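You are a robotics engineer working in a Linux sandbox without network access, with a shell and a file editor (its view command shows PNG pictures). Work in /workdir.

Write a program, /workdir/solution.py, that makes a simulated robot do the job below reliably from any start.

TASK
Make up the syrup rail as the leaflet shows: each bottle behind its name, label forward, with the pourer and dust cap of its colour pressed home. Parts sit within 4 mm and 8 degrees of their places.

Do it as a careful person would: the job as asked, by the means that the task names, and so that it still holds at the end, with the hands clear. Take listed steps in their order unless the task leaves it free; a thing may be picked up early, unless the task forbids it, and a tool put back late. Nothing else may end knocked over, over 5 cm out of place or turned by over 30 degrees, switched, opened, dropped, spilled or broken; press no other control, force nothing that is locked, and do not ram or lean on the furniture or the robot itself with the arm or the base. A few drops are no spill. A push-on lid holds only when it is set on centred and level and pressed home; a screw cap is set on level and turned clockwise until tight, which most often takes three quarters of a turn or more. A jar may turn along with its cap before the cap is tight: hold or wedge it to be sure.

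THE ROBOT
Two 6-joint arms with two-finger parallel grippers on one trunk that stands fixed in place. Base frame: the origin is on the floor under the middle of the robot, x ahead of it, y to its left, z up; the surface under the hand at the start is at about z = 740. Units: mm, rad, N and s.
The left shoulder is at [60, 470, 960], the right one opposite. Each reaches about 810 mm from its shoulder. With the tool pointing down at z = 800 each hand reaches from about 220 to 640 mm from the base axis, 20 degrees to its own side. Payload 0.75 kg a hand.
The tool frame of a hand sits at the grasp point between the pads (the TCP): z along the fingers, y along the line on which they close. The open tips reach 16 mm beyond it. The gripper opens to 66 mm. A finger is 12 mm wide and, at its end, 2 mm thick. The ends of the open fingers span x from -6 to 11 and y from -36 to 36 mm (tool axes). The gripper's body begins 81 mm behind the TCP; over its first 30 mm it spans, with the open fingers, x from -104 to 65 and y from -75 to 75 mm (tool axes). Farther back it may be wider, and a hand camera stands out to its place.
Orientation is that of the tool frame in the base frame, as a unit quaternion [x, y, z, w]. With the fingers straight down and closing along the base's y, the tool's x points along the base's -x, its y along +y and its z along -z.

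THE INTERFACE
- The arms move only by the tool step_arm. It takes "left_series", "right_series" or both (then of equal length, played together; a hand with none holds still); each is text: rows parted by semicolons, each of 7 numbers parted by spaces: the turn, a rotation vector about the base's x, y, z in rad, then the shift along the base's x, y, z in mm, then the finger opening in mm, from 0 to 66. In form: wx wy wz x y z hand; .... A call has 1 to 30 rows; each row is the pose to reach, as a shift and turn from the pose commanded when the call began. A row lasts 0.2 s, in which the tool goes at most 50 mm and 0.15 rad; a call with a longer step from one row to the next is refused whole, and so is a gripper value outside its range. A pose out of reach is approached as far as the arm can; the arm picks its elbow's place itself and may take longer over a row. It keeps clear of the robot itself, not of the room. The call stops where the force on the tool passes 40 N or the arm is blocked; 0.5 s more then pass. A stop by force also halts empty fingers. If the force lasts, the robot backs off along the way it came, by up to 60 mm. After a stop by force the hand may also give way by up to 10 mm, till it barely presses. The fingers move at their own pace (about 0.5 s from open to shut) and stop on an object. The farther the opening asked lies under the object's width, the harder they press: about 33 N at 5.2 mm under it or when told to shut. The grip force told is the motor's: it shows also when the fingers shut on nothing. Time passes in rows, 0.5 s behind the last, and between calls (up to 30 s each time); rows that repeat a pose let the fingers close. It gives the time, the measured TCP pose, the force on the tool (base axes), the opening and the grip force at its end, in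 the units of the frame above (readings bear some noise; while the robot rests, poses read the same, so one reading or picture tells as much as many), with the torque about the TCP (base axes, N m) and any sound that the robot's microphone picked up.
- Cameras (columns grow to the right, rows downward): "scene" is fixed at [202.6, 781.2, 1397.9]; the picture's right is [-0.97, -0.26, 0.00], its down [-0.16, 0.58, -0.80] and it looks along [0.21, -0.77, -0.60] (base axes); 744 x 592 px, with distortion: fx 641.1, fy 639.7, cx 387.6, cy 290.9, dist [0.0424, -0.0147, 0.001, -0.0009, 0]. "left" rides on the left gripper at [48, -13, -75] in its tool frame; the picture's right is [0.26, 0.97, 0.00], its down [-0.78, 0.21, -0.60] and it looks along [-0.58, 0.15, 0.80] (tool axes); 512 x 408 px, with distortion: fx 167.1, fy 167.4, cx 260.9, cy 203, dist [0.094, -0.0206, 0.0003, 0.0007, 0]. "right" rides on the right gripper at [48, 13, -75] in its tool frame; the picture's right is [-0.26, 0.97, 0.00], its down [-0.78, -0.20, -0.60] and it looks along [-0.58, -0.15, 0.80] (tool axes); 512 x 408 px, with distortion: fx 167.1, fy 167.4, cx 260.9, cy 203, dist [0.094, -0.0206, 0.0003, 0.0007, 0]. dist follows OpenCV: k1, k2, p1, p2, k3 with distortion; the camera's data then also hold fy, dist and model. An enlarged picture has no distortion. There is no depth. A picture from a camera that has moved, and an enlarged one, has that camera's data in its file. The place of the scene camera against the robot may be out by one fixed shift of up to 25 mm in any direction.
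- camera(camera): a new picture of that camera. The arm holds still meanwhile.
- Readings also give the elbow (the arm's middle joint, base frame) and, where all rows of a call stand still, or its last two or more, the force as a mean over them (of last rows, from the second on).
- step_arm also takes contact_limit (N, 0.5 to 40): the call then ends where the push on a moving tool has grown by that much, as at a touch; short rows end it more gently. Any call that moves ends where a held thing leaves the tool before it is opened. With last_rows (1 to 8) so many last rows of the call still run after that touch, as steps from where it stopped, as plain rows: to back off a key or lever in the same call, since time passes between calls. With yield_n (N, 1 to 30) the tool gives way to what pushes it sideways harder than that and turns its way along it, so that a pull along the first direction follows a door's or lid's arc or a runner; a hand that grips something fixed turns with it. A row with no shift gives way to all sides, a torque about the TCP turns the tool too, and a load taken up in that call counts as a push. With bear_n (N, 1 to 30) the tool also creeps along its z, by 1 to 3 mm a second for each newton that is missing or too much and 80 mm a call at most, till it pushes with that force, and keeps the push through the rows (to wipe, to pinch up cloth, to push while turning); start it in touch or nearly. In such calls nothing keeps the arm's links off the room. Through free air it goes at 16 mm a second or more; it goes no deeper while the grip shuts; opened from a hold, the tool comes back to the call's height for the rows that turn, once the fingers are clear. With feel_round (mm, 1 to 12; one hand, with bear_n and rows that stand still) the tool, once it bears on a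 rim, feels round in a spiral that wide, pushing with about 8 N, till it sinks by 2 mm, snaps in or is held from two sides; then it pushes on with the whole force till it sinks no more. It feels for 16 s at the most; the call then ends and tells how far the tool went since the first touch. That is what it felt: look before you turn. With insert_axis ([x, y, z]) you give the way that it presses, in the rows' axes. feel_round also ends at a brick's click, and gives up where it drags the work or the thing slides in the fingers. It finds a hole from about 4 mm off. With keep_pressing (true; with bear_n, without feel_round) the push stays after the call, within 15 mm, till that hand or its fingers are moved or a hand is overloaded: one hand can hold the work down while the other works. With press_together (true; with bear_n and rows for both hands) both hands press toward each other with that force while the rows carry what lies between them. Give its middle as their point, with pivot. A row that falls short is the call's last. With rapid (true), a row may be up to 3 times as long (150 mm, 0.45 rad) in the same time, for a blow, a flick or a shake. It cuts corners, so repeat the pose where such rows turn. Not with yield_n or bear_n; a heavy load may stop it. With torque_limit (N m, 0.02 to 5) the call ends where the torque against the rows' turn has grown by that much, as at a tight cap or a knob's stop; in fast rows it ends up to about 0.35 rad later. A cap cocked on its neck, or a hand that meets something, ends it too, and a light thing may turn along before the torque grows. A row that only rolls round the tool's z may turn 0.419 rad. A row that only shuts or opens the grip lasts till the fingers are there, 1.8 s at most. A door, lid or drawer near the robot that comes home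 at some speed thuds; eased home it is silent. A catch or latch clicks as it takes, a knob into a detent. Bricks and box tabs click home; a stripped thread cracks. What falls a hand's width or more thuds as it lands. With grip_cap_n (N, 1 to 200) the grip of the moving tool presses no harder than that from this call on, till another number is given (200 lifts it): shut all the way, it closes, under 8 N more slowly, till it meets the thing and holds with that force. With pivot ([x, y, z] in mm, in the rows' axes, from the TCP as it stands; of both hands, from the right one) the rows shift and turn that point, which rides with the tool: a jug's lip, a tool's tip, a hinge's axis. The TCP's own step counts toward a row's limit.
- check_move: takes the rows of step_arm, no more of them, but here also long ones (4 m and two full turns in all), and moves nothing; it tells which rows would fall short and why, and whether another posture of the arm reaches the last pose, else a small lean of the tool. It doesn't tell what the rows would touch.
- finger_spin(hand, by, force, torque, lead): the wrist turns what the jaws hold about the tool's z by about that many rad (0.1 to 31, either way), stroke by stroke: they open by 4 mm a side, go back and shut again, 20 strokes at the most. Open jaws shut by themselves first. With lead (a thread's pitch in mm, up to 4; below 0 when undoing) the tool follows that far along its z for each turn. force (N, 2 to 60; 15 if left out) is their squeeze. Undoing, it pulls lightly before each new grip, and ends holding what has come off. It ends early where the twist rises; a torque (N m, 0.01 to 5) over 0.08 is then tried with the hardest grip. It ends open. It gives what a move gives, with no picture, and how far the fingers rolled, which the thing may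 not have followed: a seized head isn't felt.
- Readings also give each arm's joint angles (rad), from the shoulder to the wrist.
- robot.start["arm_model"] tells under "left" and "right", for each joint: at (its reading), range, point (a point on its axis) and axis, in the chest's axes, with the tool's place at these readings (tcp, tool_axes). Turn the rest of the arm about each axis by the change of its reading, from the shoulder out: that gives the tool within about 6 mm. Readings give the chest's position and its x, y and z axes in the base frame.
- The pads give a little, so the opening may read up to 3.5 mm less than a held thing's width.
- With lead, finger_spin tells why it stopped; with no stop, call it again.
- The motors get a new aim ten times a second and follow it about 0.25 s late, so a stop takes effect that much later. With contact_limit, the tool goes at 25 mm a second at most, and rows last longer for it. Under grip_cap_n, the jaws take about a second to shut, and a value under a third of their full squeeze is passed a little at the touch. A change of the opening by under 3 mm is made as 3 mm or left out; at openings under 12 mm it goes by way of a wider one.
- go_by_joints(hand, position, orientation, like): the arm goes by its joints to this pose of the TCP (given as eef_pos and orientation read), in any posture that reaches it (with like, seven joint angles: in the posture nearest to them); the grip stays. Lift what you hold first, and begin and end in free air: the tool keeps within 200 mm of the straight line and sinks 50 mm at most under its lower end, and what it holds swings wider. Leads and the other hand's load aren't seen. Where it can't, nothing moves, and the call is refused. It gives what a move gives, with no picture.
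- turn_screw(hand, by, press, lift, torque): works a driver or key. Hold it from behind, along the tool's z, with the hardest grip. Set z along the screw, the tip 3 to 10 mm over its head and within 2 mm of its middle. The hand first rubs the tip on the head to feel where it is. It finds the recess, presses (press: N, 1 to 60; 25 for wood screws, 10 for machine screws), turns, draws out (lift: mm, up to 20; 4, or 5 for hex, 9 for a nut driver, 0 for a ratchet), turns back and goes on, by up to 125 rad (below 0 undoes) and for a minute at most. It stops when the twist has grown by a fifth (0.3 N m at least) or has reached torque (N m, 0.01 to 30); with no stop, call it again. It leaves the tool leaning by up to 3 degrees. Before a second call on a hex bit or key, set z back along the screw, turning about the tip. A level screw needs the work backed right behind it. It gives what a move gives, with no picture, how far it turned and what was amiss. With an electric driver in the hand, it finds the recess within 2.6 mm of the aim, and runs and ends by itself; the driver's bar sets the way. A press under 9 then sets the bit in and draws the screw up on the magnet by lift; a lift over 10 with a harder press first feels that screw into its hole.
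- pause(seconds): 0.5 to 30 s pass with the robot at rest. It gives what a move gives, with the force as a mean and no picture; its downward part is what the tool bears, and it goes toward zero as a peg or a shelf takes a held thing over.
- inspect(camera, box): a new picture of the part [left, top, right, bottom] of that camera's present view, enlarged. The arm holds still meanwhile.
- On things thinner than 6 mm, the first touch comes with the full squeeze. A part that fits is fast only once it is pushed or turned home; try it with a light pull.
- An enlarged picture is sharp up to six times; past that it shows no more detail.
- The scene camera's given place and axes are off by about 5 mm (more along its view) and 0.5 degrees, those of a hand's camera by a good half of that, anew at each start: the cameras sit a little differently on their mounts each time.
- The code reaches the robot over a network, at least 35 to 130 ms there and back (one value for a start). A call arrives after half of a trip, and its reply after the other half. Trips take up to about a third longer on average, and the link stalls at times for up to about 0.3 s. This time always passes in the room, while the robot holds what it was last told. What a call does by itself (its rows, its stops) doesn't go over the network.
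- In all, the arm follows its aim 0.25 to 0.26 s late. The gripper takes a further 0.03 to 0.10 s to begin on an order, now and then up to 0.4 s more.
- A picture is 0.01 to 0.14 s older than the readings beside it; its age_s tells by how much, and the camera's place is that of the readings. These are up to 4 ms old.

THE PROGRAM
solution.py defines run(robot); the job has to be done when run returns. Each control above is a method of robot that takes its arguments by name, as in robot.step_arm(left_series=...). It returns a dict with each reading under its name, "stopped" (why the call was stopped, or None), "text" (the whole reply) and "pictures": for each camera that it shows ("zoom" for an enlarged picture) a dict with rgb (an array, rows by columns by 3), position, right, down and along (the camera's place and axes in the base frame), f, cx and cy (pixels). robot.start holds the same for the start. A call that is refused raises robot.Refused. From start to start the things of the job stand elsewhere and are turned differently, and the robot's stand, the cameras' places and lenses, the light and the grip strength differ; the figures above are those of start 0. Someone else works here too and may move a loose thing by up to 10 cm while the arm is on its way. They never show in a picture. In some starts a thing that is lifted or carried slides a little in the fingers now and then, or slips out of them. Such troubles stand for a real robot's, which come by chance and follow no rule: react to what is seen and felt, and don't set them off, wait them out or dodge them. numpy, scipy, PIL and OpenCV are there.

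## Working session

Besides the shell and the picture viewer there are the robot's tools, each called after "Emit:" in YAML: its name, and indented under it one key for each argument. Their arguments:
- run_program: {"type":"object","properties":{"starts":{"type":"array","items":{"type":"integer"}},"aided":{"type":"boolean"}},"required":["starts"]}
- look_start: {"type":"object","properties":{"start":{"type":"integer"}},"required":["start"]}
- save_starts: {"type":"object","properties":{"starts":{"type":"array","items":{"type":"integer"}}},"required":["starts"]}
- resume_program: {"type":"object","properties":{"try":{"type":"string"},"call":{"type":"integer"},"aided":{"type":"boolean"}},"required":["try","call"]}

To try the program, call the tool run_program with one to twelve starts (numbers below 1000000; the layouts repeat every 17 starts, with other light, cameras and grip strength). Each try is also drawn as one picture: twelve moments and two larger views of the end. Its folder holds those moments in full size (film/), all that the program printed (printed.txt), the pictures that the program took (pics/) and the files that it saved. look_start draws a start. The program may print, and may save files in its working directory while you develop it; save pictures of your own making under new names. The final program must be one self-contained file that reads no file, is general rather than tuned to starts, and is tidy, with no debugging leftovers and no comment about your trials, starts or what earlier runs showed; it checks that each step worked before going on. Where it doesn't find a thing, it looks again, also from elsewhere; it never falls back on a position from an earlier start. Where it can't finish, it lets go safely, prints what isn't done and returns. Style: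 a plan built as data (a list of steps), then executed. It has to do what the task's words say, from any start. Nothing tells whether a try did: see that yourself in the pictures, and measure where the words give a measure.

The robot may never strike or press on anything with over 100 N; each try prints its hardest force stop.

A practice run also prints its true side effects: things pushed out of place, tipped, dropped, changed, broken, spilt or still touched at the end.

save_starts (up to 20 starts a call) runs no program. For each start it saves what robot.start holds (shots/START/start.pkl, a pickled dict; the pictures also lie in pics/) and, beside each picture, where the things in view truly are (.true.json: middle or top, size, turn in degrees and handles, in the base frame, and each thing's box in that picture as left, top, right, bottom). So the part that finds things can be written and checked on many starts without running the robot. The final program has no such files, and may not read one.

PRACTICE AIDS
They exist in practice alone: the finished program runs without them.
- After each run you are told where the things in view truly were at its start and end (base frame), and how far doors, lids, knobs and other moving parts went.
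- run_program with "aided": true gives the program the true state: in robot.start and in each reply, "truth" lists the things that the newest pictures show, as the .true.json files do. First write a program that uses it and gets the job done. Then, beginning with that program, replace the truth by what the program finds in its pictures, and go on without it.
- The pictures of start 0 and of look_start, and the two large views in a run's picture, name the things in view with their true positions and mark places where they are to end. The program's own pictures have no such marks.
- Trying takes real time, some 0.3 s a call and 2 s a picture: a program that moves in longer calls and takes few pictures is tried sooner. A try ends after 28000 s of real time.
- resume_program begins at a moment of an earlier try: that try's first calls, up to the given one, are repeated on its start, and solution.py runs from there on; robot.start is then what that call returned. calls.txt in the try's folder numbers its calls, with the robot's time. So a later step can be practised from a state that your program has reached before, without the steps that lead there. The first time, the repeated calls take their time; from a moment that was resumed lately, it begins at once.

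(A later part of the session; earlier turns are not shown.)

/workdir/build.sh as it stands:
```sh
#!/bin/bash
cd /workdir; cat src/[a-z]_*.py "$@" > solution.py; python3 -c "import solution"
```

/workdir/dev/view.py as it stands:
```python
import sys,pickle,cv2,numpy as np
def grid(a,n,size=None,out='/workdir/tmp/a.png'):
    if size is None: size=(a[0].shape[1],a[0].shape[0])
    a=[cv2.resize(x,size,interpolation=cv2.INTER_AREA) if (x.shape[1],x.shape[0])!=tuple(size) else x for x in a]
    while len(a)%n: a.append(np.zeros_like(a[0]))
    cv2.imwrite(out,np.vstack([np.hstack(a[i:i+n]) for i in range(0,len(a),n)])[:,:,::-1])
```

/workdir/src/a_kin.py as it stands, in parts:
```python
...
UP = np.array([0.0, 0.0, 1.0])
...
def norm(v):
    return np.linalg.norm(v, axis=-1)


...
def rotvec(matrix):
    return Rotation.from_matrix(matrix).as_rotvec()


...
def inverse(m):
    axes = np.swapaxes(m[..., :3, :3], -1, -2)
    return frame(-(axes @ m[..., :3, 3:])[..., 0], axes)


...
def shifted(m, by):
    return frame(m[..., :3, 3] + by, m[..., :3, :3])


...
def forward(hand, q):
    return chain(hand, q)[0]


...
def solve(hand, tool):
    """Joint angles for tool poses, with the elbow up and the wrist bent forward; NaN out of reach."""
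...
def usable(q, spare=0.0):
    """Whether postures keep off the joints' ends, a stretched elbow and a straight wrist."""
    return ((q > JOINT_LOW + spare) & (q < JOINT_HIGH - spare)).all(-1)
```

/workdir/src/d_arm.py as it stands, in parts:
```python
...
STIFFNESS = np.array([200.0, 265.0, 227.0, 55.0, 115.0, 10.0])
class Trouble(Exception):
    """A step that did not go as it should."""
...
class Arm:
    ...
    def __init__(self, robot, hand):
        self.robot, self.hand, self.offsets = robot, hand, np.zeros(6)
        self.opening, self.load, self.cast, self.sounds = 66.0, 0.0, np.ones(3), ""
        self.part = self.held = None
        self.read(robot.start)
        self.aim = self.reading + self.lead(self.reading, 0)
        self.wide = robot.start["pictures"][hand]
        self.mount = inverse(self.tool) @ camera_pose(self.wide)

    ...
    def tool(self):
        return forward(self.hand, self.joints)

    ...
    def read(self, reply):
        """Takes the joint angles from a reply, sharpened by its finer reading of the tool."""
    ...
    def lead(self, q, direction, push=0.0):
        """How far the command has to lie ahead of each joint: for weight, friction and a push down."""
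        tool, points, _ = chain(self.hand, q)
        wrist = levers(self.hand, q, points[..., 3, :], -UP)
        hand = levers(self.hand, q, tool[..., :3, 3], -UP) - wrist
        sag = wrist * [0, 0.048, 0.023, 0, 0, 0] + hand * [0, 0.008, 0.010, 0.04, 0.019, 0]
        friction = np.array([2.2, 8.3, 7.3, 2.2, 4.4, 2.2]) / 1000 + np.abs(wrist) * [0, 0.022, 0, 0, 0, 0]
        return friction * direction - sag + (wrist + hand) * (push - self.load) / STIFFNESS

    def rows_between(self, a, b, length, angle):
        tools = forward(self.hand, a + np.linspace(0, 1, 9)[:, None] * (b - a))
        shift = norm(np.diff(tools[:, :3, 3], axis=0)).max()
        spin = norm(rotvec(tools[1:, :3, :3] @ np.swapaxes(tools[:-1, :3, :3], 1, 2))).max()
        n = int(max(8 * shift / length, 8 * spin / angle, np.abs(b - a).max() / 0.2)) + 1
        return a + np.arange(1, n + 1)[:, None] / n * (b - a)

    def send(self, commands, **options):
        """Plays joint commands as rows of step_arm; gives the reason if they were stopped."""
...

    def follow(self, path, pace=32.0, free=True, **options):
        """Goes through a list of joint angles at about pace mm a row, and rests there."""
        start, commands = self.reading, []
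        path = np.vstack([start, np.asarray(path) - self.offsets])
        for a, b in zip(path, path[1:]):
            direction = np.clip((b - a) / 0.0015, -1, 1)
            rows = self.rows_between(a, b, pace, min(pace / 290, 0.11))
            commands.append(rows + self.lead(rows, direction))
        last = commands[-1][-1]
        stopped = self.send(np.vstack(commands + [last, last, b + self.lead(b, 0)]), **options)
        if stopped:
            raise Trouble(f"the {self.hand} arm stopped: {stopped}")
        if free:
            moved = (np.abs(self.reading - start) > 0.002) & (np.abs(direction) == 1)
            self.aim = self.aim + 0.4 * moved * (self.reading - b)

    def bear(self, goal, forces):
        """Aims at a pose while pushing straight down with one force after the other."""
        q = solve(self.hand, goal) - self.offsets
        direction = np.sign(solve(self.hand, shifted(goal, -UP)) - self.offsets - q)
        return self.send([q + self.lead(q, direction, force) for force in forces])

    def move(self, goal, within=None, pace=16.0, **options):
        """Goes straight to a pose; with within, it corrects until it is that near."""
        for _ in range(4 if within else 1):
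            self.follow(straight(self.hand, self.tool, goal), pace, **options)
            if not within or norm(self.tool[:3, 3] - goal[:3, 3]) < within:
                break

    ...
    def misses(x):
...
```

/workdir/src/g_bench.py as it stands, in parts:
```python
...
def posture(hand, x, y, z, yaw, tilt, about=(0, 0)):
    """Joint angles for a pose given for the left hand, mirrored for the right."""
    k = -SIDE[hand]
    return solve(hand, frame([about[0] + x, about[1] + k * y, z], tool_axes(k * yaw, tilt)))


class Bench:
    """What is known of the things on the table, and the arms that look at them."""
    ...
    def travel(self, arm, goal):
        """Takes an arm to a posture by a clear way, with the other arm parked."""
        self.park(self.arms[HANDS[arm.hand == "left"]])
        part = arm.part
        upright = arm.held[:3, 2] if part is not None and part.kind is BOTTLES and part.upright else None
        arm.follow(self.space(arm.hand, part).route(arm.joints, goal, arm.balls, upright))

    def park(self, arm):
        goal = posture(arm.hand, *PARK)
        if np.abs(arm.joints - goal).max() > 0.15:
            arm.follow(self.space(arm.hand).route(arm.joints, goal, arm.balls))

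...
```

```bash
cd /workdir && cat > dev/e8.py <<'EOF'

def note(*a,**k): pass
def run(robot):
    import pickle
    b=Bench(robot); a=b.arms['left']; b.park(b.arms['right']); b.park(a); b.travel(a,posture('left',500,120,1000,-.7,.5)); out={}
    def raw(rows,**o):
        r=robot.step_arm(left_series=';'.join(' '.join(f'{v:.5f}' for v in [0,0,0,*x,66]) for x in rows),**o); a.read(r); return a.reading.copy()
    Z=lambda *z:[(0,0,v) for v in z]
    out['A']=[(raw(Z(10,20,30)),raw(Z(-10,-20,-30)))[1] for _ in range(12)]
    out['B']=[raw(Z(0,0)) for _ in range(10)]
    out['C']=[raw(Z(-1)) for _ in range(20)]
    raw(Z(10,20))
    out['D']=[raw(Z(10,20,30,30,20,10,0,0,0,0)) for _ in range(12)]
    out['E']=[raw(Z(10,20,30,30,20,10,8,6,5,4,3,2,1,0,0,0,0,0,0,0,0,0,0,0,0,0)) for _ in range(10)]
    out['F']=[raw(Z(10,20,30,30,20,10,0,0,0,0),contact_limit=35) for _ in range(10)]
    raw(Z(10,20,30)); raw(Z(-10,-20))
    out['G']=[raw(Z(-1,-2,-3)) for _ in range(12)]
    pickle.dump(out,open('e8.pkl','wb'))
EOF
./build.sh dev/e8.py
```

```text
(no output)
```

Emit:
run_program:
  starts: [1]
  aided: true

```text
start 1: the program ran to its end; ended at 217 s after 104 calls; force stops 0; side effects: none; picture: runs/020_start1/film.png
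truly, at the start (base frame, mm): bottle rail middle [572.0, -42.0, 756.0], turned -76.0 degrees; mint bottle middle [664.0, -422.0, 810.0], turned -43.0 degrees; honey bottle middle [693.0, 209.0, 810.0], turned -144.0 degrees; berry bottle middle [529.0, -309.0, 810.0], turned -129.0 degrees; violet bottle middle [582.0, 288.0, 810.0], turned -111.0 degrees; orgeat bottle middle [575.0, 205.0, 810.0], turned -91.0 degrees; green pourer middle [407.0, -295.0, 779.0], turned -90.0 degrees; green dust cap middle [517.0, 198.0, 756.0], turned -67.0 degrees; yellow pourer middle [404.0, -69.0, 753.0], turned -132.0 degrees; yellow dust cap middle [470.0, 307.0, 756.0], turned -63.0 degrees; red pourer middle [407.0, -345.0, 779.0], turned -90.0 degrees; red dust cap middle [380.0, 12.0, 748.0], turned -156.0 degrees; purple pourer middle [406.0, -195.0, 779.0], turned -90.0 degrees; purple dust cap middle [446.0, 239.0, 756.0], turned -89.0 degrees; blue pourer middle [407.0, -245.0, 779.0], turned -90.0 degrees; blue dust cap middle [436.0, 110.0, 756.0], turned -111.0 degrees
truly, at the end (base frame, mm): bottle rail middle [572.0, -42.0, 756.0], turned -76.0 degrees; mint bottle middle [664.0, -422.0, 810.0], turned -43.0 degrees; honey bottle middle [693.0, 209.0, 810.0], turned -144.0 degrees; berry bottle middle [529.0, -309.0, 810.0], turned -129.0 degrees; violet bottle middle [582.0, 288.0, 810.0], turned -111.0 degrees; orgeat bottle middle [575.0, 205.0, 810.0], turned -91.0 degrees; green pourer middle [407.0, -295.0, 779.0], turned -90.0 degrees; green dust cap middle [517.0, 198.0, 756.0], turned -67.0 degrees; yellow pourer middle [404.0, -69.0, 753.0], turned -132.0 degrees; red pourer middle [407.0, -345.0, 779.0], turned -90.0 degrees; red dust cap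 middle [380.0, 12.0, 748.0], turned -156.0 degrees; purple pourer middle [406.0, -195.0, 779.0], turned -90.0 degrees; purple dust cap middle [446.0, 239.0, 756.0], turned -89.0 degrees; blue pourer middle [407.0, -245.0, 779.0], turned -90.0 degrees; blue dust cap middle [436.0, 110.0, 756.0], turned -111.0 degrees; rail leaflet middle [792.0, -74.0, 873.0], turned -92.0 degrees
```

```bash
cd /workdir && cat > tmp/t9.py <<'EOF'
exec(open('/workdir/dev/u.py').read())
np.set_printoptions(formatter={'float':lambda x:f'{x:5.1f}'})
o=pickle.load(open(sorted(glob.glob('runs/*/e8.pkl'))[-1],'rb'))
for k,v in o.items():
    v=np.array(v); T=forward('left',v); p=T[:,:3,3]; r=rotvec(T[:,:3,:3]@T[0,:3,:3].T)*1e3
    print(k,'pos',p.std(0),'rot',r.std(0),'joint',v.std(0)*1e3)
    if k in 'BCG':
        for i in range(3): print('   ',(p-p[0])[:,i])
EOF
python3 tmp/t9.py
```

```text
A pos [  0.4   0.5   1.8] rot [  1.6   2.3   0.8] joint [  0.8   1.8   4.7   0.4   4.1   0.9]
B pos [  0.2   0.1   0.3] rot [  0.3   0.6   0.2] joint [  0.1   0.2   1.2   0.3   0.4   0.1]
    [  0.0  -0.1  -0.2  -0.3  -0.5  -0.5  -0.5  -0.5  -0.6  -0.7]
    [  0.0   0.0  -0.0  -0.0   0.1   0.1   0.1   0.1   0.1   0.1]
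    [  0.0  -0.2  -0.4  -0.5  -0.7  -0.7  -0.8  -0.9  -1.0  -1.1]
C pos [  0.3   0.3   4.3] rot [  1.8   2.8   0.5] joint [  0.3   0.5  14.8   0.2  18.0   0.8]
    [  0.0   0.4   0.6   0.9   0.6   0.6   0.9   0.8   1.1   0.9   1.2   1.3   1.0   0.9   0.9   0.7   0.4   0.3   0.0   0.5]
    [  0.0  -0.2  -0.4  -0.7  -0.3  -0.3  -0.5  -0.5  -0.8  -0.4  -0.7  -0.4  -0.2  -0.1  -0.1   0.3  -0.1  -0.1   0.1  -0.1]
    [  0.0   0.1   0.1   0.1  -1.4  -1.5  -1.5  -3.2  -3.3  -5.0  -5.2  -5.5  -6.6  -7.8  -8.1 -10.0 -10.9 -11.2 -12.4 -12.8]
D pos [  0.4   0.5   1.2] rot [  1.3   1.8   1.2] joint [  0.7   1.3   3.7   0.6   2.5   1.9]
E pos [  0.1   0.2   0.9] rot [  0.8   0.6   0.4] joint [  0.2   0.2   2.9   0.2   2.3   0.5]
F pos [  0.4   0.3   1.3] rot [  1.2   1.6   1.2] joint [  0.4   0.6   4.0   0.5   3.5   1.7]
G pos [  0.5   0.4   8.6] rot [  2.1   2.9   0.7] joint [  0.1   0.7  28.7   0.3  32.4   1.2]
    [  0.0   0.0  -0.1  -0.1  -0.5  -0.5  -1.3  -1.1  -1.3  -0.9  -1.3  -0.8]
    [  0.0   0.1   0.3   0.3   0.5   0.7   1.2   1.0   1.3   0.9   1.3   1.0]
    [  0.0  -3.2  -5.8  -8.6 -11.1 -14.0 -17.8 -19.0 -22.0 -22.4 -26.0 -26.2]
```

```bash
cd /workdir && python3 - <<'EOF'
p='src/d_arm.py'; s=open(p).read()
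a=s.index("    def follow("); b=s.index("    def bear(")
s=s[:a]+'''    def follow(self, path, pace=32.0, free=True, **options):
        """Goes through a list of joint angles at about pace mm a row and eases into the last; free, it touches nothing."""
        start, commands = self.reading, []
        path = np.vstack([start, np.asarray(path) - self.offsets])
        for a, b in zip(path, path[1:]):
            direction = np.clip((b - a) / 0.0015, -1, 1)
            rows = self.rows_between(a, b, pace, min(pace / 290, 0.11))
            commands.append(rows + self.lead(rows, direction))
        commands = np.vstack([self.aim] + commands)
        last, rest = commands[-1], commands[-2] - commands[-1]
        tail = [last + rest * share for share in EASE ** np.arange(1, 12) if np.abs(rest).max() * share > 0.0007]
        stopped = self.send(np.vstack([commands[1:-1], *tail, last, last] + [b + self.lead(b, 0)] * RELAX), **options)
        if stopped:
            raise Trouble(f"the {self.hand} arm stopped: {stopped}")
        if free:
            self.learn(path[-1] - self.reading, direction, norm(self.reading - start))

    def learn(self, misses, direction, way):
        """Corrects each joint's bias and friction by how far it missed its goal: a Kalman filter."""
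        self.doubts += np.diag([0.0004 + 0.004 * min(way, 0.7), 0.0003 + 0.001 * min(way, 0.7)]) ** 2
        for k in np.flatnonzero(np.abs(direction) == 1):
            slope = np.array([1, direction[k]])
            gain = self.doubts[k] @ slope / (slope @ self.doubts[k] @ slope + 0.002 ** 2)
            self.learned[:, k] += gain * np.clip(misses[k], -0.012, 0.012)
            self.doubts[k] -= np.outer(gain, slope @ self.doubts[k])

'''+s[b:]
s=s.replace("        return friction * direction - sag + (wrist + hand) * (push - self.load) / STIFFNESS","""        bias, extra = self.learned
        return np.maximum(friction + extra, 0) * direction + bias - sag + (wrist + hand) * (push - self.load) / STIFFNESS""")
s=s.replace("        self.part = self.held = None\n","        self.part = self.held = None\n        self.learned, self.doubts = np.zeros((2, 6)), np.tile(np.diag([0.004, 0.002]) ** 2, (6, 1, 1))\n")
s=s.replace("10.0])\n","10.0])\nEASE, RELAX = 0.6, 0\n",1)
open(p,'w').write(s)
EOF
cat > dev/e8.py <<'EOF'

def note(*a,**k): pass
def run(robot):
    import pickle
    global EASE,RELAX
    b=Bench(robot); a=b.arms['left']; b.park(b.arms['right']); b.park(a); out=[]; rng=np.random.default_rng(0)
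    for rep in range(2):
      for var,(EASE,RELAX) in enumerate(((1e-3,1),(1e-3,0),(.5,0),(.7,0),(.6,1))):
        for P in ((500,120,1000,-.7,.5),(560,-30,990,-.6,.75),(400,250,990,.6,.3)):
            q=posture('left',*P); b.travel(a,q); g=forward('left',q)
            for kind,d,pace in (('far',[50,30,0],32),('down',[0,0,-14],16),('fix',[0,0,0],16),('side',[2,-1.5,-4],16),('fix',[0,0,0],16),('enter',[0,0,-10],4)):
                g=shifted(g,np.array(d)*[rng.choice([-1,1]),rng.choice([-1,1]),1]); a.move(g,pace=pace)
                out.append((var,kind,a.tool[:3,3]-g[:3,3],(a.tool@inverse(g)@np.r_[g[:3,3]-UP*135,1])[:3]-g[:3,3]+UP*135,a.learned.copy()))
    pickle.dump(out,open('e8.pkl','wb'))
EOF
./build.sh dev/e8.py; cat > tmp/t9.py <<'EOF'
exec(open('/workdir/dev/u.py').read())
np.set_printoptions(formatter={'float':lambda x:f'{x:4.1f}'})
o=pickle.load(open(sorted(glob.glob('runs/*/e8.pkl'))[-1],'rb'))
for v in sorted({x[0] for x in o}):
    print(v,*[f"{k} {np.sqrt(np.mean([[norm(x[2][:2])**2,norm(x[3][:2])**2,x[2][2]**2] for x in o if x[0]==v and x[1]==k],0))}" for k in dict.fromkeys(x[1] for x in o)])
print(o[-1][4]*1e3)
EOF
```

```text
(no output)
```

Emit:
run_program:
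  starts: [1]
  aided: true

```text
start 1: the program crashed; ended at 27 s after 10 calls; force stops 0; side effects: none; picture: runs/021_start1/film.png
truly, at the start (base frame, mm): bottle rail middle [572.0, -42.0, 756.0], turned -76.0 degrees; mint bottle middle [664.0, -422.0, 810.0], turned -43.0 degrees; honey bottle middle [693.0, 209.0, 810.0], turned -144.0 degrees; berry bottle middle [529.0, -309.0, 810.0], turned -129.0 degrees; violet bottle middle [582.0, 288.0, 810.0], turned -111.0 degrees; orgeat bottle middle [575.0, 205.0, 810.0], turned -91.0 degrees; green pourer middle [407.0, -295.0, 779.0], turned -90.0 degrees; green dust cap middle [517.0, 198.0, 756.0], turned -67.0 degrees; yellow pourer middle [404.0, -69.0, 753.0], turned -132.0 degrees; yellow dust cap middle [470.0, 307.0, 756.0], turned -63.0 degrees; red pourer middle [407.0, -345.0, 779.0], turned -90.0 degrees; red dust cap middle [380.0, 12.0, 748.0], turned -156.0 degrees; purple pourer middle [406.0, -195.0, 779.0], turned -90.0 degrees; purple dust cap middle [446.0, 239.0, 756.0], turned -89.0 degrees; blue pourer middle [407.0, -245.0, 779.0], turned -90.0 degrees; blue dust cap middle [436.0, 110.0, 756.0], turned -111.0 degrees
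truly, at the end (base frame, mm): bottle rail middle [572.0, -42.0, 756.0], turned -76.0 degrees; mint bottle middle [664.0, -422.0, 810.0], turned -43.0 degrees; honey bottle middle [693.0, 209.0, 810.0], turned -144.0 degrees; berry bottle middle [529.0, -309.0, 810.0], turned -129.0 degrees; violet bottle middle [582.0, 288.0, 810.0], turned -111.0 degrees; orgeat bottle middle [575.0, 205.0, 810.0], turned -91.0 degrees; green pourer middle [407.0, -295.0, 779.0], turned -90.0 degrees; green dust cap middle [517.0, 198.0, 756.0], turned -67.0 degrees; yellow pourer middle [404.0, -69.0, 753.0], turned -132.0 degrees; red pourer middle [407.0, -345.0, 779.0], turned -90.0 degrees; red dust cap middle [380.0, 12.0, 748.0], turned -156.0 degrees; purple pourer middle [406.0, -195.0, 779.0], turned -90.0 degrees; purple dust cap middle [446.0, 239.0, 756.0], turned -89.0 degrees; blue pourer middle [407.0, -245.0, 779.0], turned -90.0 degrees; blue dust cap middle [436.0, 110.0, 756.0], turned -111.0 degrees; rail leaflet middle [792.0, -74.0, 873.0], turned -92.0 degrees
Traceback (most recent call last):
  File "solution.py", line 1858, in run
    g=shifted(g,np.array(d)*[rng.choice([-1,1]),rng.choice([-1,1]),1]); a.move(g,pace=pace)
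                                                                        ~~~~~~^^^^^^^^^^^^^
  File "solution.py", line 751, in move
    self.follow(straight(self.hand, self.tool, goal), pace, **options)
                ~~~~~~~~^^^^^^^^^^^^^^^^^^^^^^^^^^^^
  File "solution.py", line 634, in straight
    raise Trouble("the straight way is out of reach")
<run_path>.Trouble: the straight way is out of reach
```

```bash
cd /workdir && python3 tmp/t9.py
```

```text
Traceback (most recent call last):
  File "/workdir/tmp/t9.py", line 5, in <module>
    print(v,*[f"{k} {np.sqrt(np.mean([[norm(x[2][:2])**2,norm(x[3][:2])**2,x[2][2]**2] for x in o if x[0]==v and x[1]==k],0))}" for k in dict.fromkeys(x[1] for x in o)])
                                                                                                                                         ~~~~~~~~~~~~~^^^^^^^^^^^^^^^^^
  File "/workdir/tmp/t9.py", line 5, in <genexpr>
    print(v,*[f"{k} {np.sqrt(np.mean([[norm(x[2][:2])**2,norm(x[3][:2])**2,x[2][2]**2] for x in o if x[0]==v and x[1]==k],0))}" for k in dict.fromkeys(x[1] for x in o)])
                                                                                                                                                       ~^^^
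IndexError: string index out of range
```

```bash
cd /workdir && sed -i 's/((500,120,1000,-.7,.5),(560,-30,990,-.6,.75),(400,250,990,.6,.3))/((470,150,990,-.7,.5),(500,60,980,-.6,.75),(400,280,990,.3,.3))/' dev/e8.py && python3 - <<'EOF'
exec(open('/workdir/dev/u.py').read())
for P in ((470,150,990,-.7,.5),(500,60,980,-.6,.75),(400,280,990,.3,.3)):
    g=forward('left',posture('left',*P)); print([bool(usable(solve('left',shifted(g,[a,b,-28])))) for a in(-52,52) for b in(-32,32)])
EOF
./build.sh dev/e8.py
```

```text
[True, True, True, True]
[True, True, True, True]
[True, True, True, True]
```

Emit:
run_program:
  starts: [1]
  aided: true

```text
start 1: the program ran to its end; ended at 503 s after 212 calls; force stops 0; side effects: none; picture: runs/022_start1/film.png
truly, at the start (base frame, mm): bottle rail middle [572.0, -42.0, 756.0], turned -76.0 degrees; mint bottle middle [664.0, -422.0, 810.0], turned -43.0 degrees; honey bottle middle [693.0, 209.0, 810.0], turned -144.0 degrees; berry bottle middle [529.0, -309.0, 810.0], turned -129.0 degrees; violet bottle middle [582.0, 288.0, 810.0], turned -111.0 degrees; orgeat bottle middle [575.0, 205.0, 810.0], turned -91.0 degrees; green pourer middle [407.0, -295.0, 779.0], turned -90.0 degrees; green dust cap middle [517.0, 198.0, 756.0], turned -67.0 degrees; yellow pourer middle [404.0, -69.0, 753.0], turned -132.0 degrees; yellow dust cap middle [470.0, 307.0, 756.0], turned -63.0 degrees; red pourer middle [407.0, -345.0, 779.0], turned -90.0 degrees; red dust cap middle [380.0, 12.0, 748.0], turned -156.0 degrees; purple pourer middle [406.0, -195.0, 779.0], turned -90.0 degrees; purple dust cap middle [446.0, 239.0, 756.0], turned -89.0 degrees; blue pourer middle [407.0, -245.0, 779.0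], turned -90.0 degrees; blue dust cap middle [436.0, 110.0, 756.0], turned -111.0 degrees
truly, at the end (base frame, mm): bottle rail middle [572.0, -42.0, 756.0], turned -76.0 degrees; mint bottle middle [664.0, -422.0, 810.0], turned -43.0 degrees; honey bottle middle [693.0, 209.0, 810.0], turned -144.0 degrees; berry bottle middle [529.0, -309.0, 810.0], turned -129.0 degrees; violet bottle middle [582.0, 288.0, 810.0], turned -111.0 degrees; orgeat bottle middle [575.0, 205.0, 810.0], turned -91.0 degrees; green pourer middle [407.0, -295.0, 779.0], turned -90.0 degrees; green dust cap middle [517.0, 198.0, 756.0], turned -67.0 degrees; yellow pourer middle [404.0, -69.0, 753.0], turned -132.0 degrees; red pourer middle [407.0, -345.0, 779.0], turned -90.0 degrees; red dust cap middle [380.0, 12.0, 748.0], turned -156.0 degrees; purple pourer middle [406.0, -195.0, 779.0], turned -90.0 degrees; purple dust cap middle [446.0, 239.0, 756.0], turned -89.0 degrees; blue pourer middle [407.0, -245.0, 779.0], turned -90.0 degrees; blue dust cap middle [436.0, 110.0, 756.0], turned -111.0 degrees; pourer block middle [407.0, -245.0, 749.0], turned -90.0 degrees
```

```bash
cd /workdir && python3 tmp/t9.py
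```

```text
0 far [ 1.7  2.4  2.7] down [ 1.2  1.7  1.6] fix [ 1.2  1.5  1.3] side [ 1.8  2.2  1.4] enter [ 1.1  1.3  0.6]
1 far [ 2.6  3.3  2.2] down [ 1.9  2.5  2.0] fix [ 1.1  1.5  1.5] side [ 2.0  2.3  1.5] enter [ 1.2  1.5  0.7]
2 far [ 1.8  2.3  1.0] down [ 1.5  1.9  1.2] fix [ 0.8  1.3  1.1] side [ 1.1  1.4  0.7] enter [ 1.1  1.3  0.9]
3 far [ 1.6  2.1  1.0] down [ 1.0  1.3  1.7] fix [ 1.2  1.9  1.5] side [ 0.9  1.4  1.4] enter [ 0.8  1.2  1.2]
4 far [ 1.6  2.2  0.9] down [ 1.2  1.6  1.6] fix [ 0.7  1.0  0.6] side [ 1.0  1.4  1.4] enter [ 0.6  1.0  1.0]
[[-3.2 -6.3  0.3  2.1  1.1 -5.8]
 [-0.3 -0.1 -1.5 -3.7 -1.8  0.7]]
```

```bash
cd /workdir && ls && cat build.sh && wc -l src/*.py && cat src/a_kin.py src/b_shapes.py src/b_things.py
```

```text
build.sh
dev
pics
runs
shots
solution.py
src
start0
tmp
#!/bin/bash
cd /workdir; cat src/[a-z]_*.py "$@" > solution.py; python3 -c "import solution"
  148 src/a_kin.py
  165 src/b_shapes.py
   94 src/b_things.py
  210 src/c_view.py
  205 src/d_arm.py
  197 src/e_plan.py
  179 src/f_find.py
  317 src/g_bench.py
  312 src/h_work.py
   19 src/i_run.py
 1846 total
import contextlib
import itertools

import cv2
import numpy as np
from scipy.optimize import least_squares
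from scipy.sparse.csgraph import dijkstra
from scipy.spatial.transform import Rotation

# ---------------------------------------------------------------- geometry

UP = np.array([0.0, 0.0, 1.0])
HANDS = ("left", "right")
SIDE = {"left": -1.0, "right": 1.0}
SHOULDER = {"left": np.array([60.0, 470.0, 960.0]), "right": np.array([60.0, -470.0, 960.0])}
UPPER_ARM, UPPER_BEND, FOREARM, HAND = 305.85, 0.19595, 300.0, 199.9
JOINT_LOW = np.array([-1.5, -1.2, 0.4, -2.92, 0.17, -2.92])
JOINT_HIGH = np.array([1.7, 1.16, 2.7, 2.92, 2.1, 2.92])
FLANGE = np.array([[0.0, 0.0, 1.0], [0.0, 1.0, 0.0], [-1.0, 0.0, 0.0]])


def norm(v):
    return np.linalg.norm(v, axis=-1)


def unit(v):
    v = np.asarray(v, float)
    return v / np.maximum(norm(v), 1e-12)[..., None]


def wrap(angle):
    return (angle + np.pi) % (2 * np.pi) - np.pi


def heading(v):
    return np.arctan2(v[..., 1], v[..., 0])


def level(angle):
    """The level unit vector with this heading."""
    return np.stack([np.cos(angle), np.sin(angle), np.zeros_like(angle)], -1)


def turn(axis, angle):
    """Rotation matrices about the x, y or z axis (0, 1, 2)."""
    angle = np.asarray(angle, float)
    i, j = (axis + 1) % 3, (axis + 2) % 3
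    m = np.zeros(angle.shape + (3, 3))
    m[..., axis, axis] = 1
    m[..., i, i] = m[..., j, j] = np.cos(angle)
    m[..., j, i] = np.sin(angle)
    m[..., i, j] = -m[..., j, i]
    return m


def rot(vector):
    return Rotation.from_rotvec(vector).as_matrix()


def rotvec(matrix):
    return Rotation.from_matrix(matrix).as_rotvec()


def swing(a, b):
    """The shortest rotation that takes direction a to direction b."""
    c = np.cross(a, b)
    return rot(unit(c) * np.arctan2(norm(c), np.dot(a, b)))


def frame(position, axes=np.eye(3)):
    position, axes = np.asarray(position, float), np.asarray(axes, float)
    m = np.zeros(np.broadcast_shapes(position.shape[:-1], axes.shape[:-2]) + (4, 4))
    m[..., :3, :3], m[..., :3, 3], m[..., 3, 3] = axes, position, 1
    return m


def inverse(m):
    axes = np.swapaxes(m[..., :3, :3], -1, -2)
    return frame(-(axes @ m[..., :3, 3:])[..., 0], axes)


def apply(m, points):
    return np.asarray(points, float) @ np.swapaxes(m[..., :3, :3], -1, -2) + (
        m[..., None, :3, 3] if m.ndim > 2 else m[:3, 3])


def shifted(m, by):
    return frame(m[..., :3, 3] + by, m[..., :3, :3])


def between(a, b, shares):
    """Poses on the straight way from a to b."""
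    shares = np.asarray(shares, float)[:, None]
    spin = rotvec(b[:3, :3] @ a[:3, :3].T)
    return frame(a[:3, 3] + shares * (b[:3, 3] - a[:3, 3]), rot(shares * spin) @ a[:3, :3])


def tool_axes(yaw, tilt):
    """Fingers leaning by tilt from straight down toward the heading yaw, closing level."""
    return turn(2, yaw) @ turn(1, np.pi / 2 - np.asarray(tilt)) @ FLANGE


def chain(hand, q):
    """Tool pose, and a point on and the direction of each joint axis."""
    q, s = np.asarray(q, float), SIDE[hand]
    waist = turn(2, s * q[..., 0])
    elbow = SHOULDER[hand] + (waist @ turn(1, q[..., 1] + UPPER_BEND))[..., 2] * UPPER_ARM
    forearm = waist @ turn(1, q[..., 1] + q[..., 2] - np.pi / 2)
    wrist = elbow + forearm[..., 0] * FOREARM
    rolled = forearm @ turn(0, s * q[..., 3])
    flange = rolled @ turn(1, q[..., 4]) @ turn(0, s * q[..., 5])
    base = np.broadcast_to(SHOULDER[hand], elbow.shape)
    points = np.stack([base, base, elbow, wrist, wrist, wrist], -2)
    axes = np.stack([s * waist[..., 2], waist[..., 1], waist[..., 1], s * forearm[..., 0],
                     rolled[..., 1], s * flange[..., 0]], -2)
    return frame(wrist + flange[..., 0] * HAND, flange @ FLANGE), points, axes


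def forward(hand, q):
    return chain(hand, q)[0]


def levers(hand, q, point, direction):
    """Torque at each joint, in N m for each newton along direction at point."""
    _, points, axes = chain(hand, q)
    arms = np.asarray(point)[..., None, :] - points
    return (np.cross(arms, np.asarray(direction)[..., None, :]) * axes).sum(-1) / 1000


def solve(hand, tool):
    """Joint angles for tool poses, with the elbow up and the wrist bent forward; NaN out of reach."""
    s = SIDE[hand]
    d = tool[..., :3, 3] - HAND * tool[..., :3, 2] - SHOULDER[hand]
    span = norm(d)
    with np.errstate(invalid="ignore"):
        lift = np.arccos((UPPER_ARM ** 2 + span ** 2 - FOREARM ** 2) / (2 * UPPER_ARM * span))
        bend = np.arccos((span ** 2 - UPPER_ARM ** 2 - FOREARM ** 2) / (2 * UPPER_ARM * FOREARM))
    q1 = np.arctan2(norm(d[..., :2]), d[..., 2]) - lift - UPPER_BEND
    q2 = bend + UPPER_BEND
    forearm = turn(2, heading(d)) @ turn(1, q1 + q2 - np.pi / 2)
    m = np.swapaxes(forearm, -1, -2) @ tool[..., :3, :3] @ FLANGE.T
    return np.stack([s * heading(d), q1, q2, s * np.arctan2(m[..., 1, 0], -m[..., 2, 0]),
                     np.arccos(np.clip(m[..., 0, 0], -1, 1)), s * np.arctan2(m[..., 0, 1], m[..., 0, 2])], -1)


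def usable(q, spare=0.0):
    """Whether postures keep off the joints' ends, a stretched elbow and a straight wrist."""
    return ((q > JOINT_LOW + spare) & (q < JOINT_HIGH - spare)).all(-1)

# ---------------------------------------------------------------- shapes

TABLE = 740.0
DARK, TINT, SHINY, BRASS, HOLE, GLASS = range(6)


class Outline:
    """Points on the edges of a thing, the way along and out of each edge, and what it bounds."""

    def __init__(self):
        self.rows = [np.zeros((0, 10))]

    def add(self, points, along, out, look):
        points = np.atleast_2d(points)
        columns = [np.broadcast_to(v, points.shape) for v in (points, along, out)]
        self.rows.append(np.column_stack(columns + [np.full(len(points), look)]))

    def line(self, a, b, out, look, step):
        a, b = np.asarray(a, float), np.asarray(b, float)
        n = max(1, int(norm(b - a) / step))
        self.add(a + (np.arange(n)[:, None] + 0.5) / n * (b - a), unit(b - a), out, look)

    def table(self):
        return np.vstack(self.rows)


def ring(n):
    return level((np.arange(n) + 0.5) * 2 * np.pi / n)


class Turned:
    """A round part: rows of height, radius and the look of the wall up to the next row.

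    rods are the cylinders that it fills; bore is the radius of a mouth in its top.
    """

    def __init__(self, rows, step, rods, bore=None):
        self.z, self.r, self.look = np.array(rows, float).T
        self.step, self.length, self.rods, self.bore = step, self.z[-1], rods, bore
        self.normals = unit(np.c_[np.diff(self.z), -np.diff(self.r)])
        self.walls = np.flatnonzero(np.diff(self.z) > 0)
        self.middle = UP * self.length / 2

    def hulls(self, look=None):
        return [np.vstack([ring(16) * self.r[k] + UP * self.z[k] for k in (i, i + 1)])
                for i in self.walls if look in (None, self.look[i])]

    def outline(self, eye):
        edges, z, r = Outline(), self.z, self.r
        for i in self.walls:
            radial, axial = self.normals[i]
            cosine = (r[i] - axial / radial * (eye[2] - z[i])) / max(norm(eye[:2]), 1e-6)
            for side in (-1, 1) if abs(cosine) < 1 else ():
                e = level(heading(eye) + side * np.arccos(cosine))
                edges.line(e * r[i] + UP * z[i], e * r[i + 1] + UP * z[i + 1],
                           e * radial + UP * axial, self.look[i], self.step)
        for i in range(1, len(z) - 1):
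            e = ring(max(1, int(2 * np.pi * r[i] / self.step)))
            points = e * r[i] + UP * z[i]
            a, b = (e * radial + UP * axial for radial, axial in self.normals[i - 1:i + 1])
            turning = ((eye - points) * a).sum(1) * ((eye - points) * b).sum(1) < 0
            edges.add(points[turning], np.cross(UP, e[turning]), unit(a + b)[turning], self.look[i])
        rows = edges.table()
        edges.rows = [rows[~self.hides(eye, rows[:, :3], rows[:, 9])]]
        if self.bore and eye[2] - self.length > 0.3 * norm(eye[:2]):
            e = ring(40)
            for e, radius in ((e, self.bore), (e[e @ eye > r[-2]], r[-2])):
                edges.add(e * radius + UP * self.length, np.cross(UP, e), e, SHINY)
        return edges.table()

    def hides(self, eye, points, looks):
        """Which points lie behind the part, or before a wall of their own look."""
        i, d = self.walls, (points - eye)[:, None]
        slope = np.diff(self.r)[i] / np.diff(self.z)[i]
        dz = np.where(np.abs(d[..., 2]) < 1e-6, 1e-6, d[..., 2])
        ends = np.sort([(self.z[k] - eye[2]) / dz for k in (i, i + 1)], 0)
        low, high = ends[0], np.minimum(ends[1], np.where(looks[:, None] == self.look[i], 9, 1))
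        r0, dr = self.r[i] + slope * (eye[2] - self.z[i]), slope * dz
        bend = (d[..., :2] ** 2).sum(-1) - dr ** 2
        nearest = (r0 * dr - d[..., :2] @ eye[:2]) / np.where(np.abs(bend) < 1e-6, 1e-6, bend)
        t = np.stack([low, high, np.clip(nearest, low, high)])
        depth = (r0 + dr * t - norm(eye[:2] + t[..., None] * d[..., :2])).max(0)
        return ((depth > 0.1) & (low < high)).any(1)


class Holder:
    """A dark bar with a row of five holes along its x; the origin is the middle of its top."""

    def __init__(self, size, pitch, radius, depth, plate=None):
        self.size, self.radius, self.depth, self.plate = np.array(size, float), radius, depth, plate
        self.holes = np.outer(np.arange(-2, 3), [pitch, 0, 0])
        self.middle = -UP * size[2] / 2

    def hulls(self, look=None):
        return [self.middle + self.size * np.array(list(itertools.product((-0.5, 0.5), repeat=3)))]

    def outline(self, eye):
        edges, axes, half = Outline(), np.eye(3), self.size / 2
        for i, j, k in ((0, 1, 2), (1, 2, 0), (2, 0, 1)):
            for a, b in itertools.product((axes[j], -axes[j]), (axes[k], -axes[k])):
                middle = self.middle + (a + b) * half
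                if ((eye - middle) @ a > 0) != ((eye - middle) @ b > 0):
                    out = b if (eye - middle) @ a > 0 else a
                    wider = (a + b) * [1, 1, 0] * (middle[2] < 1 - self.size[2] and bool(self.plate))
                    edges.line(middle + wider - axes[i] * half, middle + wider + axes[i] * half,
                               out, DARK, 4)
        if self.plate and eye[1] < -self.size[1]:
            width, top, bottom = self.plate
            y = -half[1] - 0.3
            edges.line([-width, y, top], [width, y, top], UP, BRASS, 4)
            edges.line([-width, y, bottom], [width, y, bottom], -UP, BRASS, 4)
        e = ring(int(1.4 * self.radius))
        for hole in self.holes:
            edges.add(hole + e * self.radius, np.cross(UP, e), e, HOLE)
        return edges.table()


class Fingers:
    """Both fingers at one opening, in the tool's frame."""

    middle = np.zeros(3)

    def __init__(self, gap):
        self.gap = gap

    def sides(self, points):
        return [(np.array(points, float) + [0, self.gap / 2, 0]) * [1, s, 1] for s in (-1, 1)]

    def hulls(self, look=None):
        cuts = [[(x, y, z) for x in xs for y in ys] for z, xs, ys in (
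            (16.2, (-2.7, 7.7), (-0.2, 2.2)), (-20, (-16, 14.5), (3.4, 19.2)), (-52, (-31, 28), (6.6, 30)),
            (-84, (-31, 20), (0, 36)))]
        return [hull for a, b in zip(cuts, cuts[1:]) for hull in self.sides(a + b)]

    def outline(self, eye):
        edges = Outline()
        for a, b, c, d, e in self.sides([(7.45, 0, 16), (-2.45, 0, 16), (-15.65, 3.65, -20),
                                         (7.45, 2, 16), (14.2, 18.85, -20)]):
            edges.line(a, b, UP, DARK, 0.5)
            edges.line(b, c, [-1, 0, 0], DARK, 1.2)
            edges.line(d, e, [0, np.sign(e[1]), 0], DARK, 1.2)
        return edges.table()


class Leaflet:
    """A leaning board; the origin is the middle of its foot, and z runs up its face."""

    size = np.array([420.0, 6.0, 306.0])
    middle = np.array([0.0, 3.0, 153.0])
    lean = frame(0 * UP, turn(0, -0.54))
    hulls = Holder.hulls


RAIL = Holder((380, 76, 32), 74, 25.5, 22, plate=(182, -6, -25.8))
BLOCK = Holder((250, 48, 18), 50, 9, 13)
LEAFLET = Leaflet()
BOTTLE = Turned([(z, r, GLASS) for z, r in ((0, 0), (0, 22.8), (3, 25), (90, 25), (101, 21.9), (110, 15.9), (117, 12),
                                            (133.5, 12), (133.5, 13.2), (140, 13.2), (140, 0))],
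                2.0, [(0, 104, 25), (104, 140, 13.5)], bore=8.9)
POURER = Turned([(0, 0, DARK), (0, 6, DARK), (5, 7.5, DARK), (6.5, 8.4, DARK), (20, 8.4, TINT), (20, 13.35, TINT),
                 (31.2, 13.35, TINT), (34, 5, SHINY), (34, 4.5, SHINY), (50, 4.5, SHINY), (68, 3, SHINY),
                 (68, 0, SHINY)], 0.8, [(0, 20, 9), (20, 34, 13.5), (34, 68, 4.5)])
CAP = Turned([(0, 0, TINT), (0, 9, TINT), (3, 9, TINT), (3.8, 7.8, TINT), (29, 7, TINT),
              (32, 5.07, TINT), (32, 0, TINT)], 0.8, [(0, 32, 8.5)])

# ---------------------------------------------------------------- things

SYRUPS = {"green": "mint", "yellow": "honey", "red": "berry", "purple": "violet", "blue": "orgeat"}
LABEL_SPAN = np.radians(70)


class Grip:
    """Where on a part's axis the pads close, how far the hand leans from that axis, and how near its tips."""

    def __init__(self, height, pitch, deep, width, cost):
        self.height, self.pitch, self.width, self.cost = height, pitch, width, cost
        self.opening = min(width + 16, 66)
        self.tool = frame(UP * height, tool_axes(0.0, pitch)) @ frame([-1 - deep / 8, 0, -deep])


class Kind:
    """A sort of part: the height and tilt at which it lies, its weight, and its grips."""

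    def __init__(self, name, shape, lies, weight, grips):
        self.name, self.shape, self.lies = name, shape, lies
        self.weight, self.grips = weight, [Grip(*grip) for grip in grips]

    def standing(self, spot):
        return Place(frame(np.r_[spot[:2], TABLE]))

    def lying(self, spot, yaw):
        height, tilt = self.lies
        return Place(frame(np.r_[spot[:2], TABLE + height], turn(2, yaw) @ turn(1, tilt)) @ frame(-self.shape.middle))


BOTTLES = Kind("bottle", BOTTLE, (25, np.pi / 2), 2.5,
               [(135, pitch, 0, 26.4, cost) for pitch, cost in ((0.5, 0), (0.3, 0.4), (0.75, 0.3), (0, 1.2), (-0.5, 2))]
               + [(78, pitch, 0, 50, 6) for pitch in (1.1, 1.35, 1.57, -1.35, -1.57)])
POURERS = Kind("pourer", POURER, (13.4, np.pi / 2), 0.1,
               [(29, pitch, 8, 26.7, cost) for pitch, cost in (
                   (0.5, 0), (0.25, 0.2), (0, 0.5), (0.75, 0.1), (0.95, 0.3), (1.2, 0.6), (1.57, 1.2),
                   (-0.4, 2.5), (-0.95, 2.5), (-1.25, 2), (-1.57, 2))])
CAPS = Kind("dust cap", CAP, (8.2, 1.62), 0.03,
            [(16, pitch, 8, 15, cost) for pitch, cost in ((0.5, 0), (0.25, 0.1), (0, 0.4), (0.75, 0.1), (-0.4, 2.5))]
            + [(16, pitch, 11.5, 15, cost) for pitch, cost in (
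                (0.9, 0.6), (1.05, 0.6), (1.3, 0.8), (1.57, 1.2), (-0.95, 2.5), (-1.25, 2), (-1.57, 2))])


class Thing:
    """Something on the table. It is found when its pose is known, and sure as long as it is seen there."""

    colour = None

    def __init__(self, name, shape, pose=None):
        self.name, self.shape, self.pose, self.sure = name, shape, pose, False

    @property
    def middle(self):
        return apply(self.pose, self.shape.middle)

    def envelope(self, rim):
        points = apply(self.pose, np.vstack(self.shape.hulls()))
        return points + unit(points - self.middle) * rim


class Place:
    """Where a part can rest: on the table, or in a base, in whose frame its pose then is.

    The part goes in by sink, and what lies under its own height sunk is hidden there.
    """

    def __init__(self, local, base=None, sink=0.0, sunk=-1.0):
        self.local, self.base, self.sink, self.sunk = local, base, sink, sunk

    @property
    def pose(self):
        return self.local if self.base is None else self.on(self.base.pose)

    def on(self, base_pose):
        """The upright pose under the mouth of a base that stands so."""
        pose = base_pose @ self.local
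        return frame(apply(pose, UP * self.sink) - UP * self.sink, turn(2, heading(pose[:3, 0])))


class Part(Thing):
    """A bottle, pourer or cap. A bottle's x points at the middle of its label, to within doubt."""

    def __init__(self, kind, colour, home):
        super().__init__(f"{SYRUPS[colour] if kind is BOTTLES else colour} {kind.name}", kind.shape)
        self.kind, self.colour, self.home = kind, colour, home
        self.place, self.doubt, self.seated, self.tries = None, np.pi, False, 0

    @property
    def upright(self):
        return self.pose[2, 2] > 0.9

    def rest(self, place, pose):
        self.place, self.pose, self.sure = place, pose, True
```

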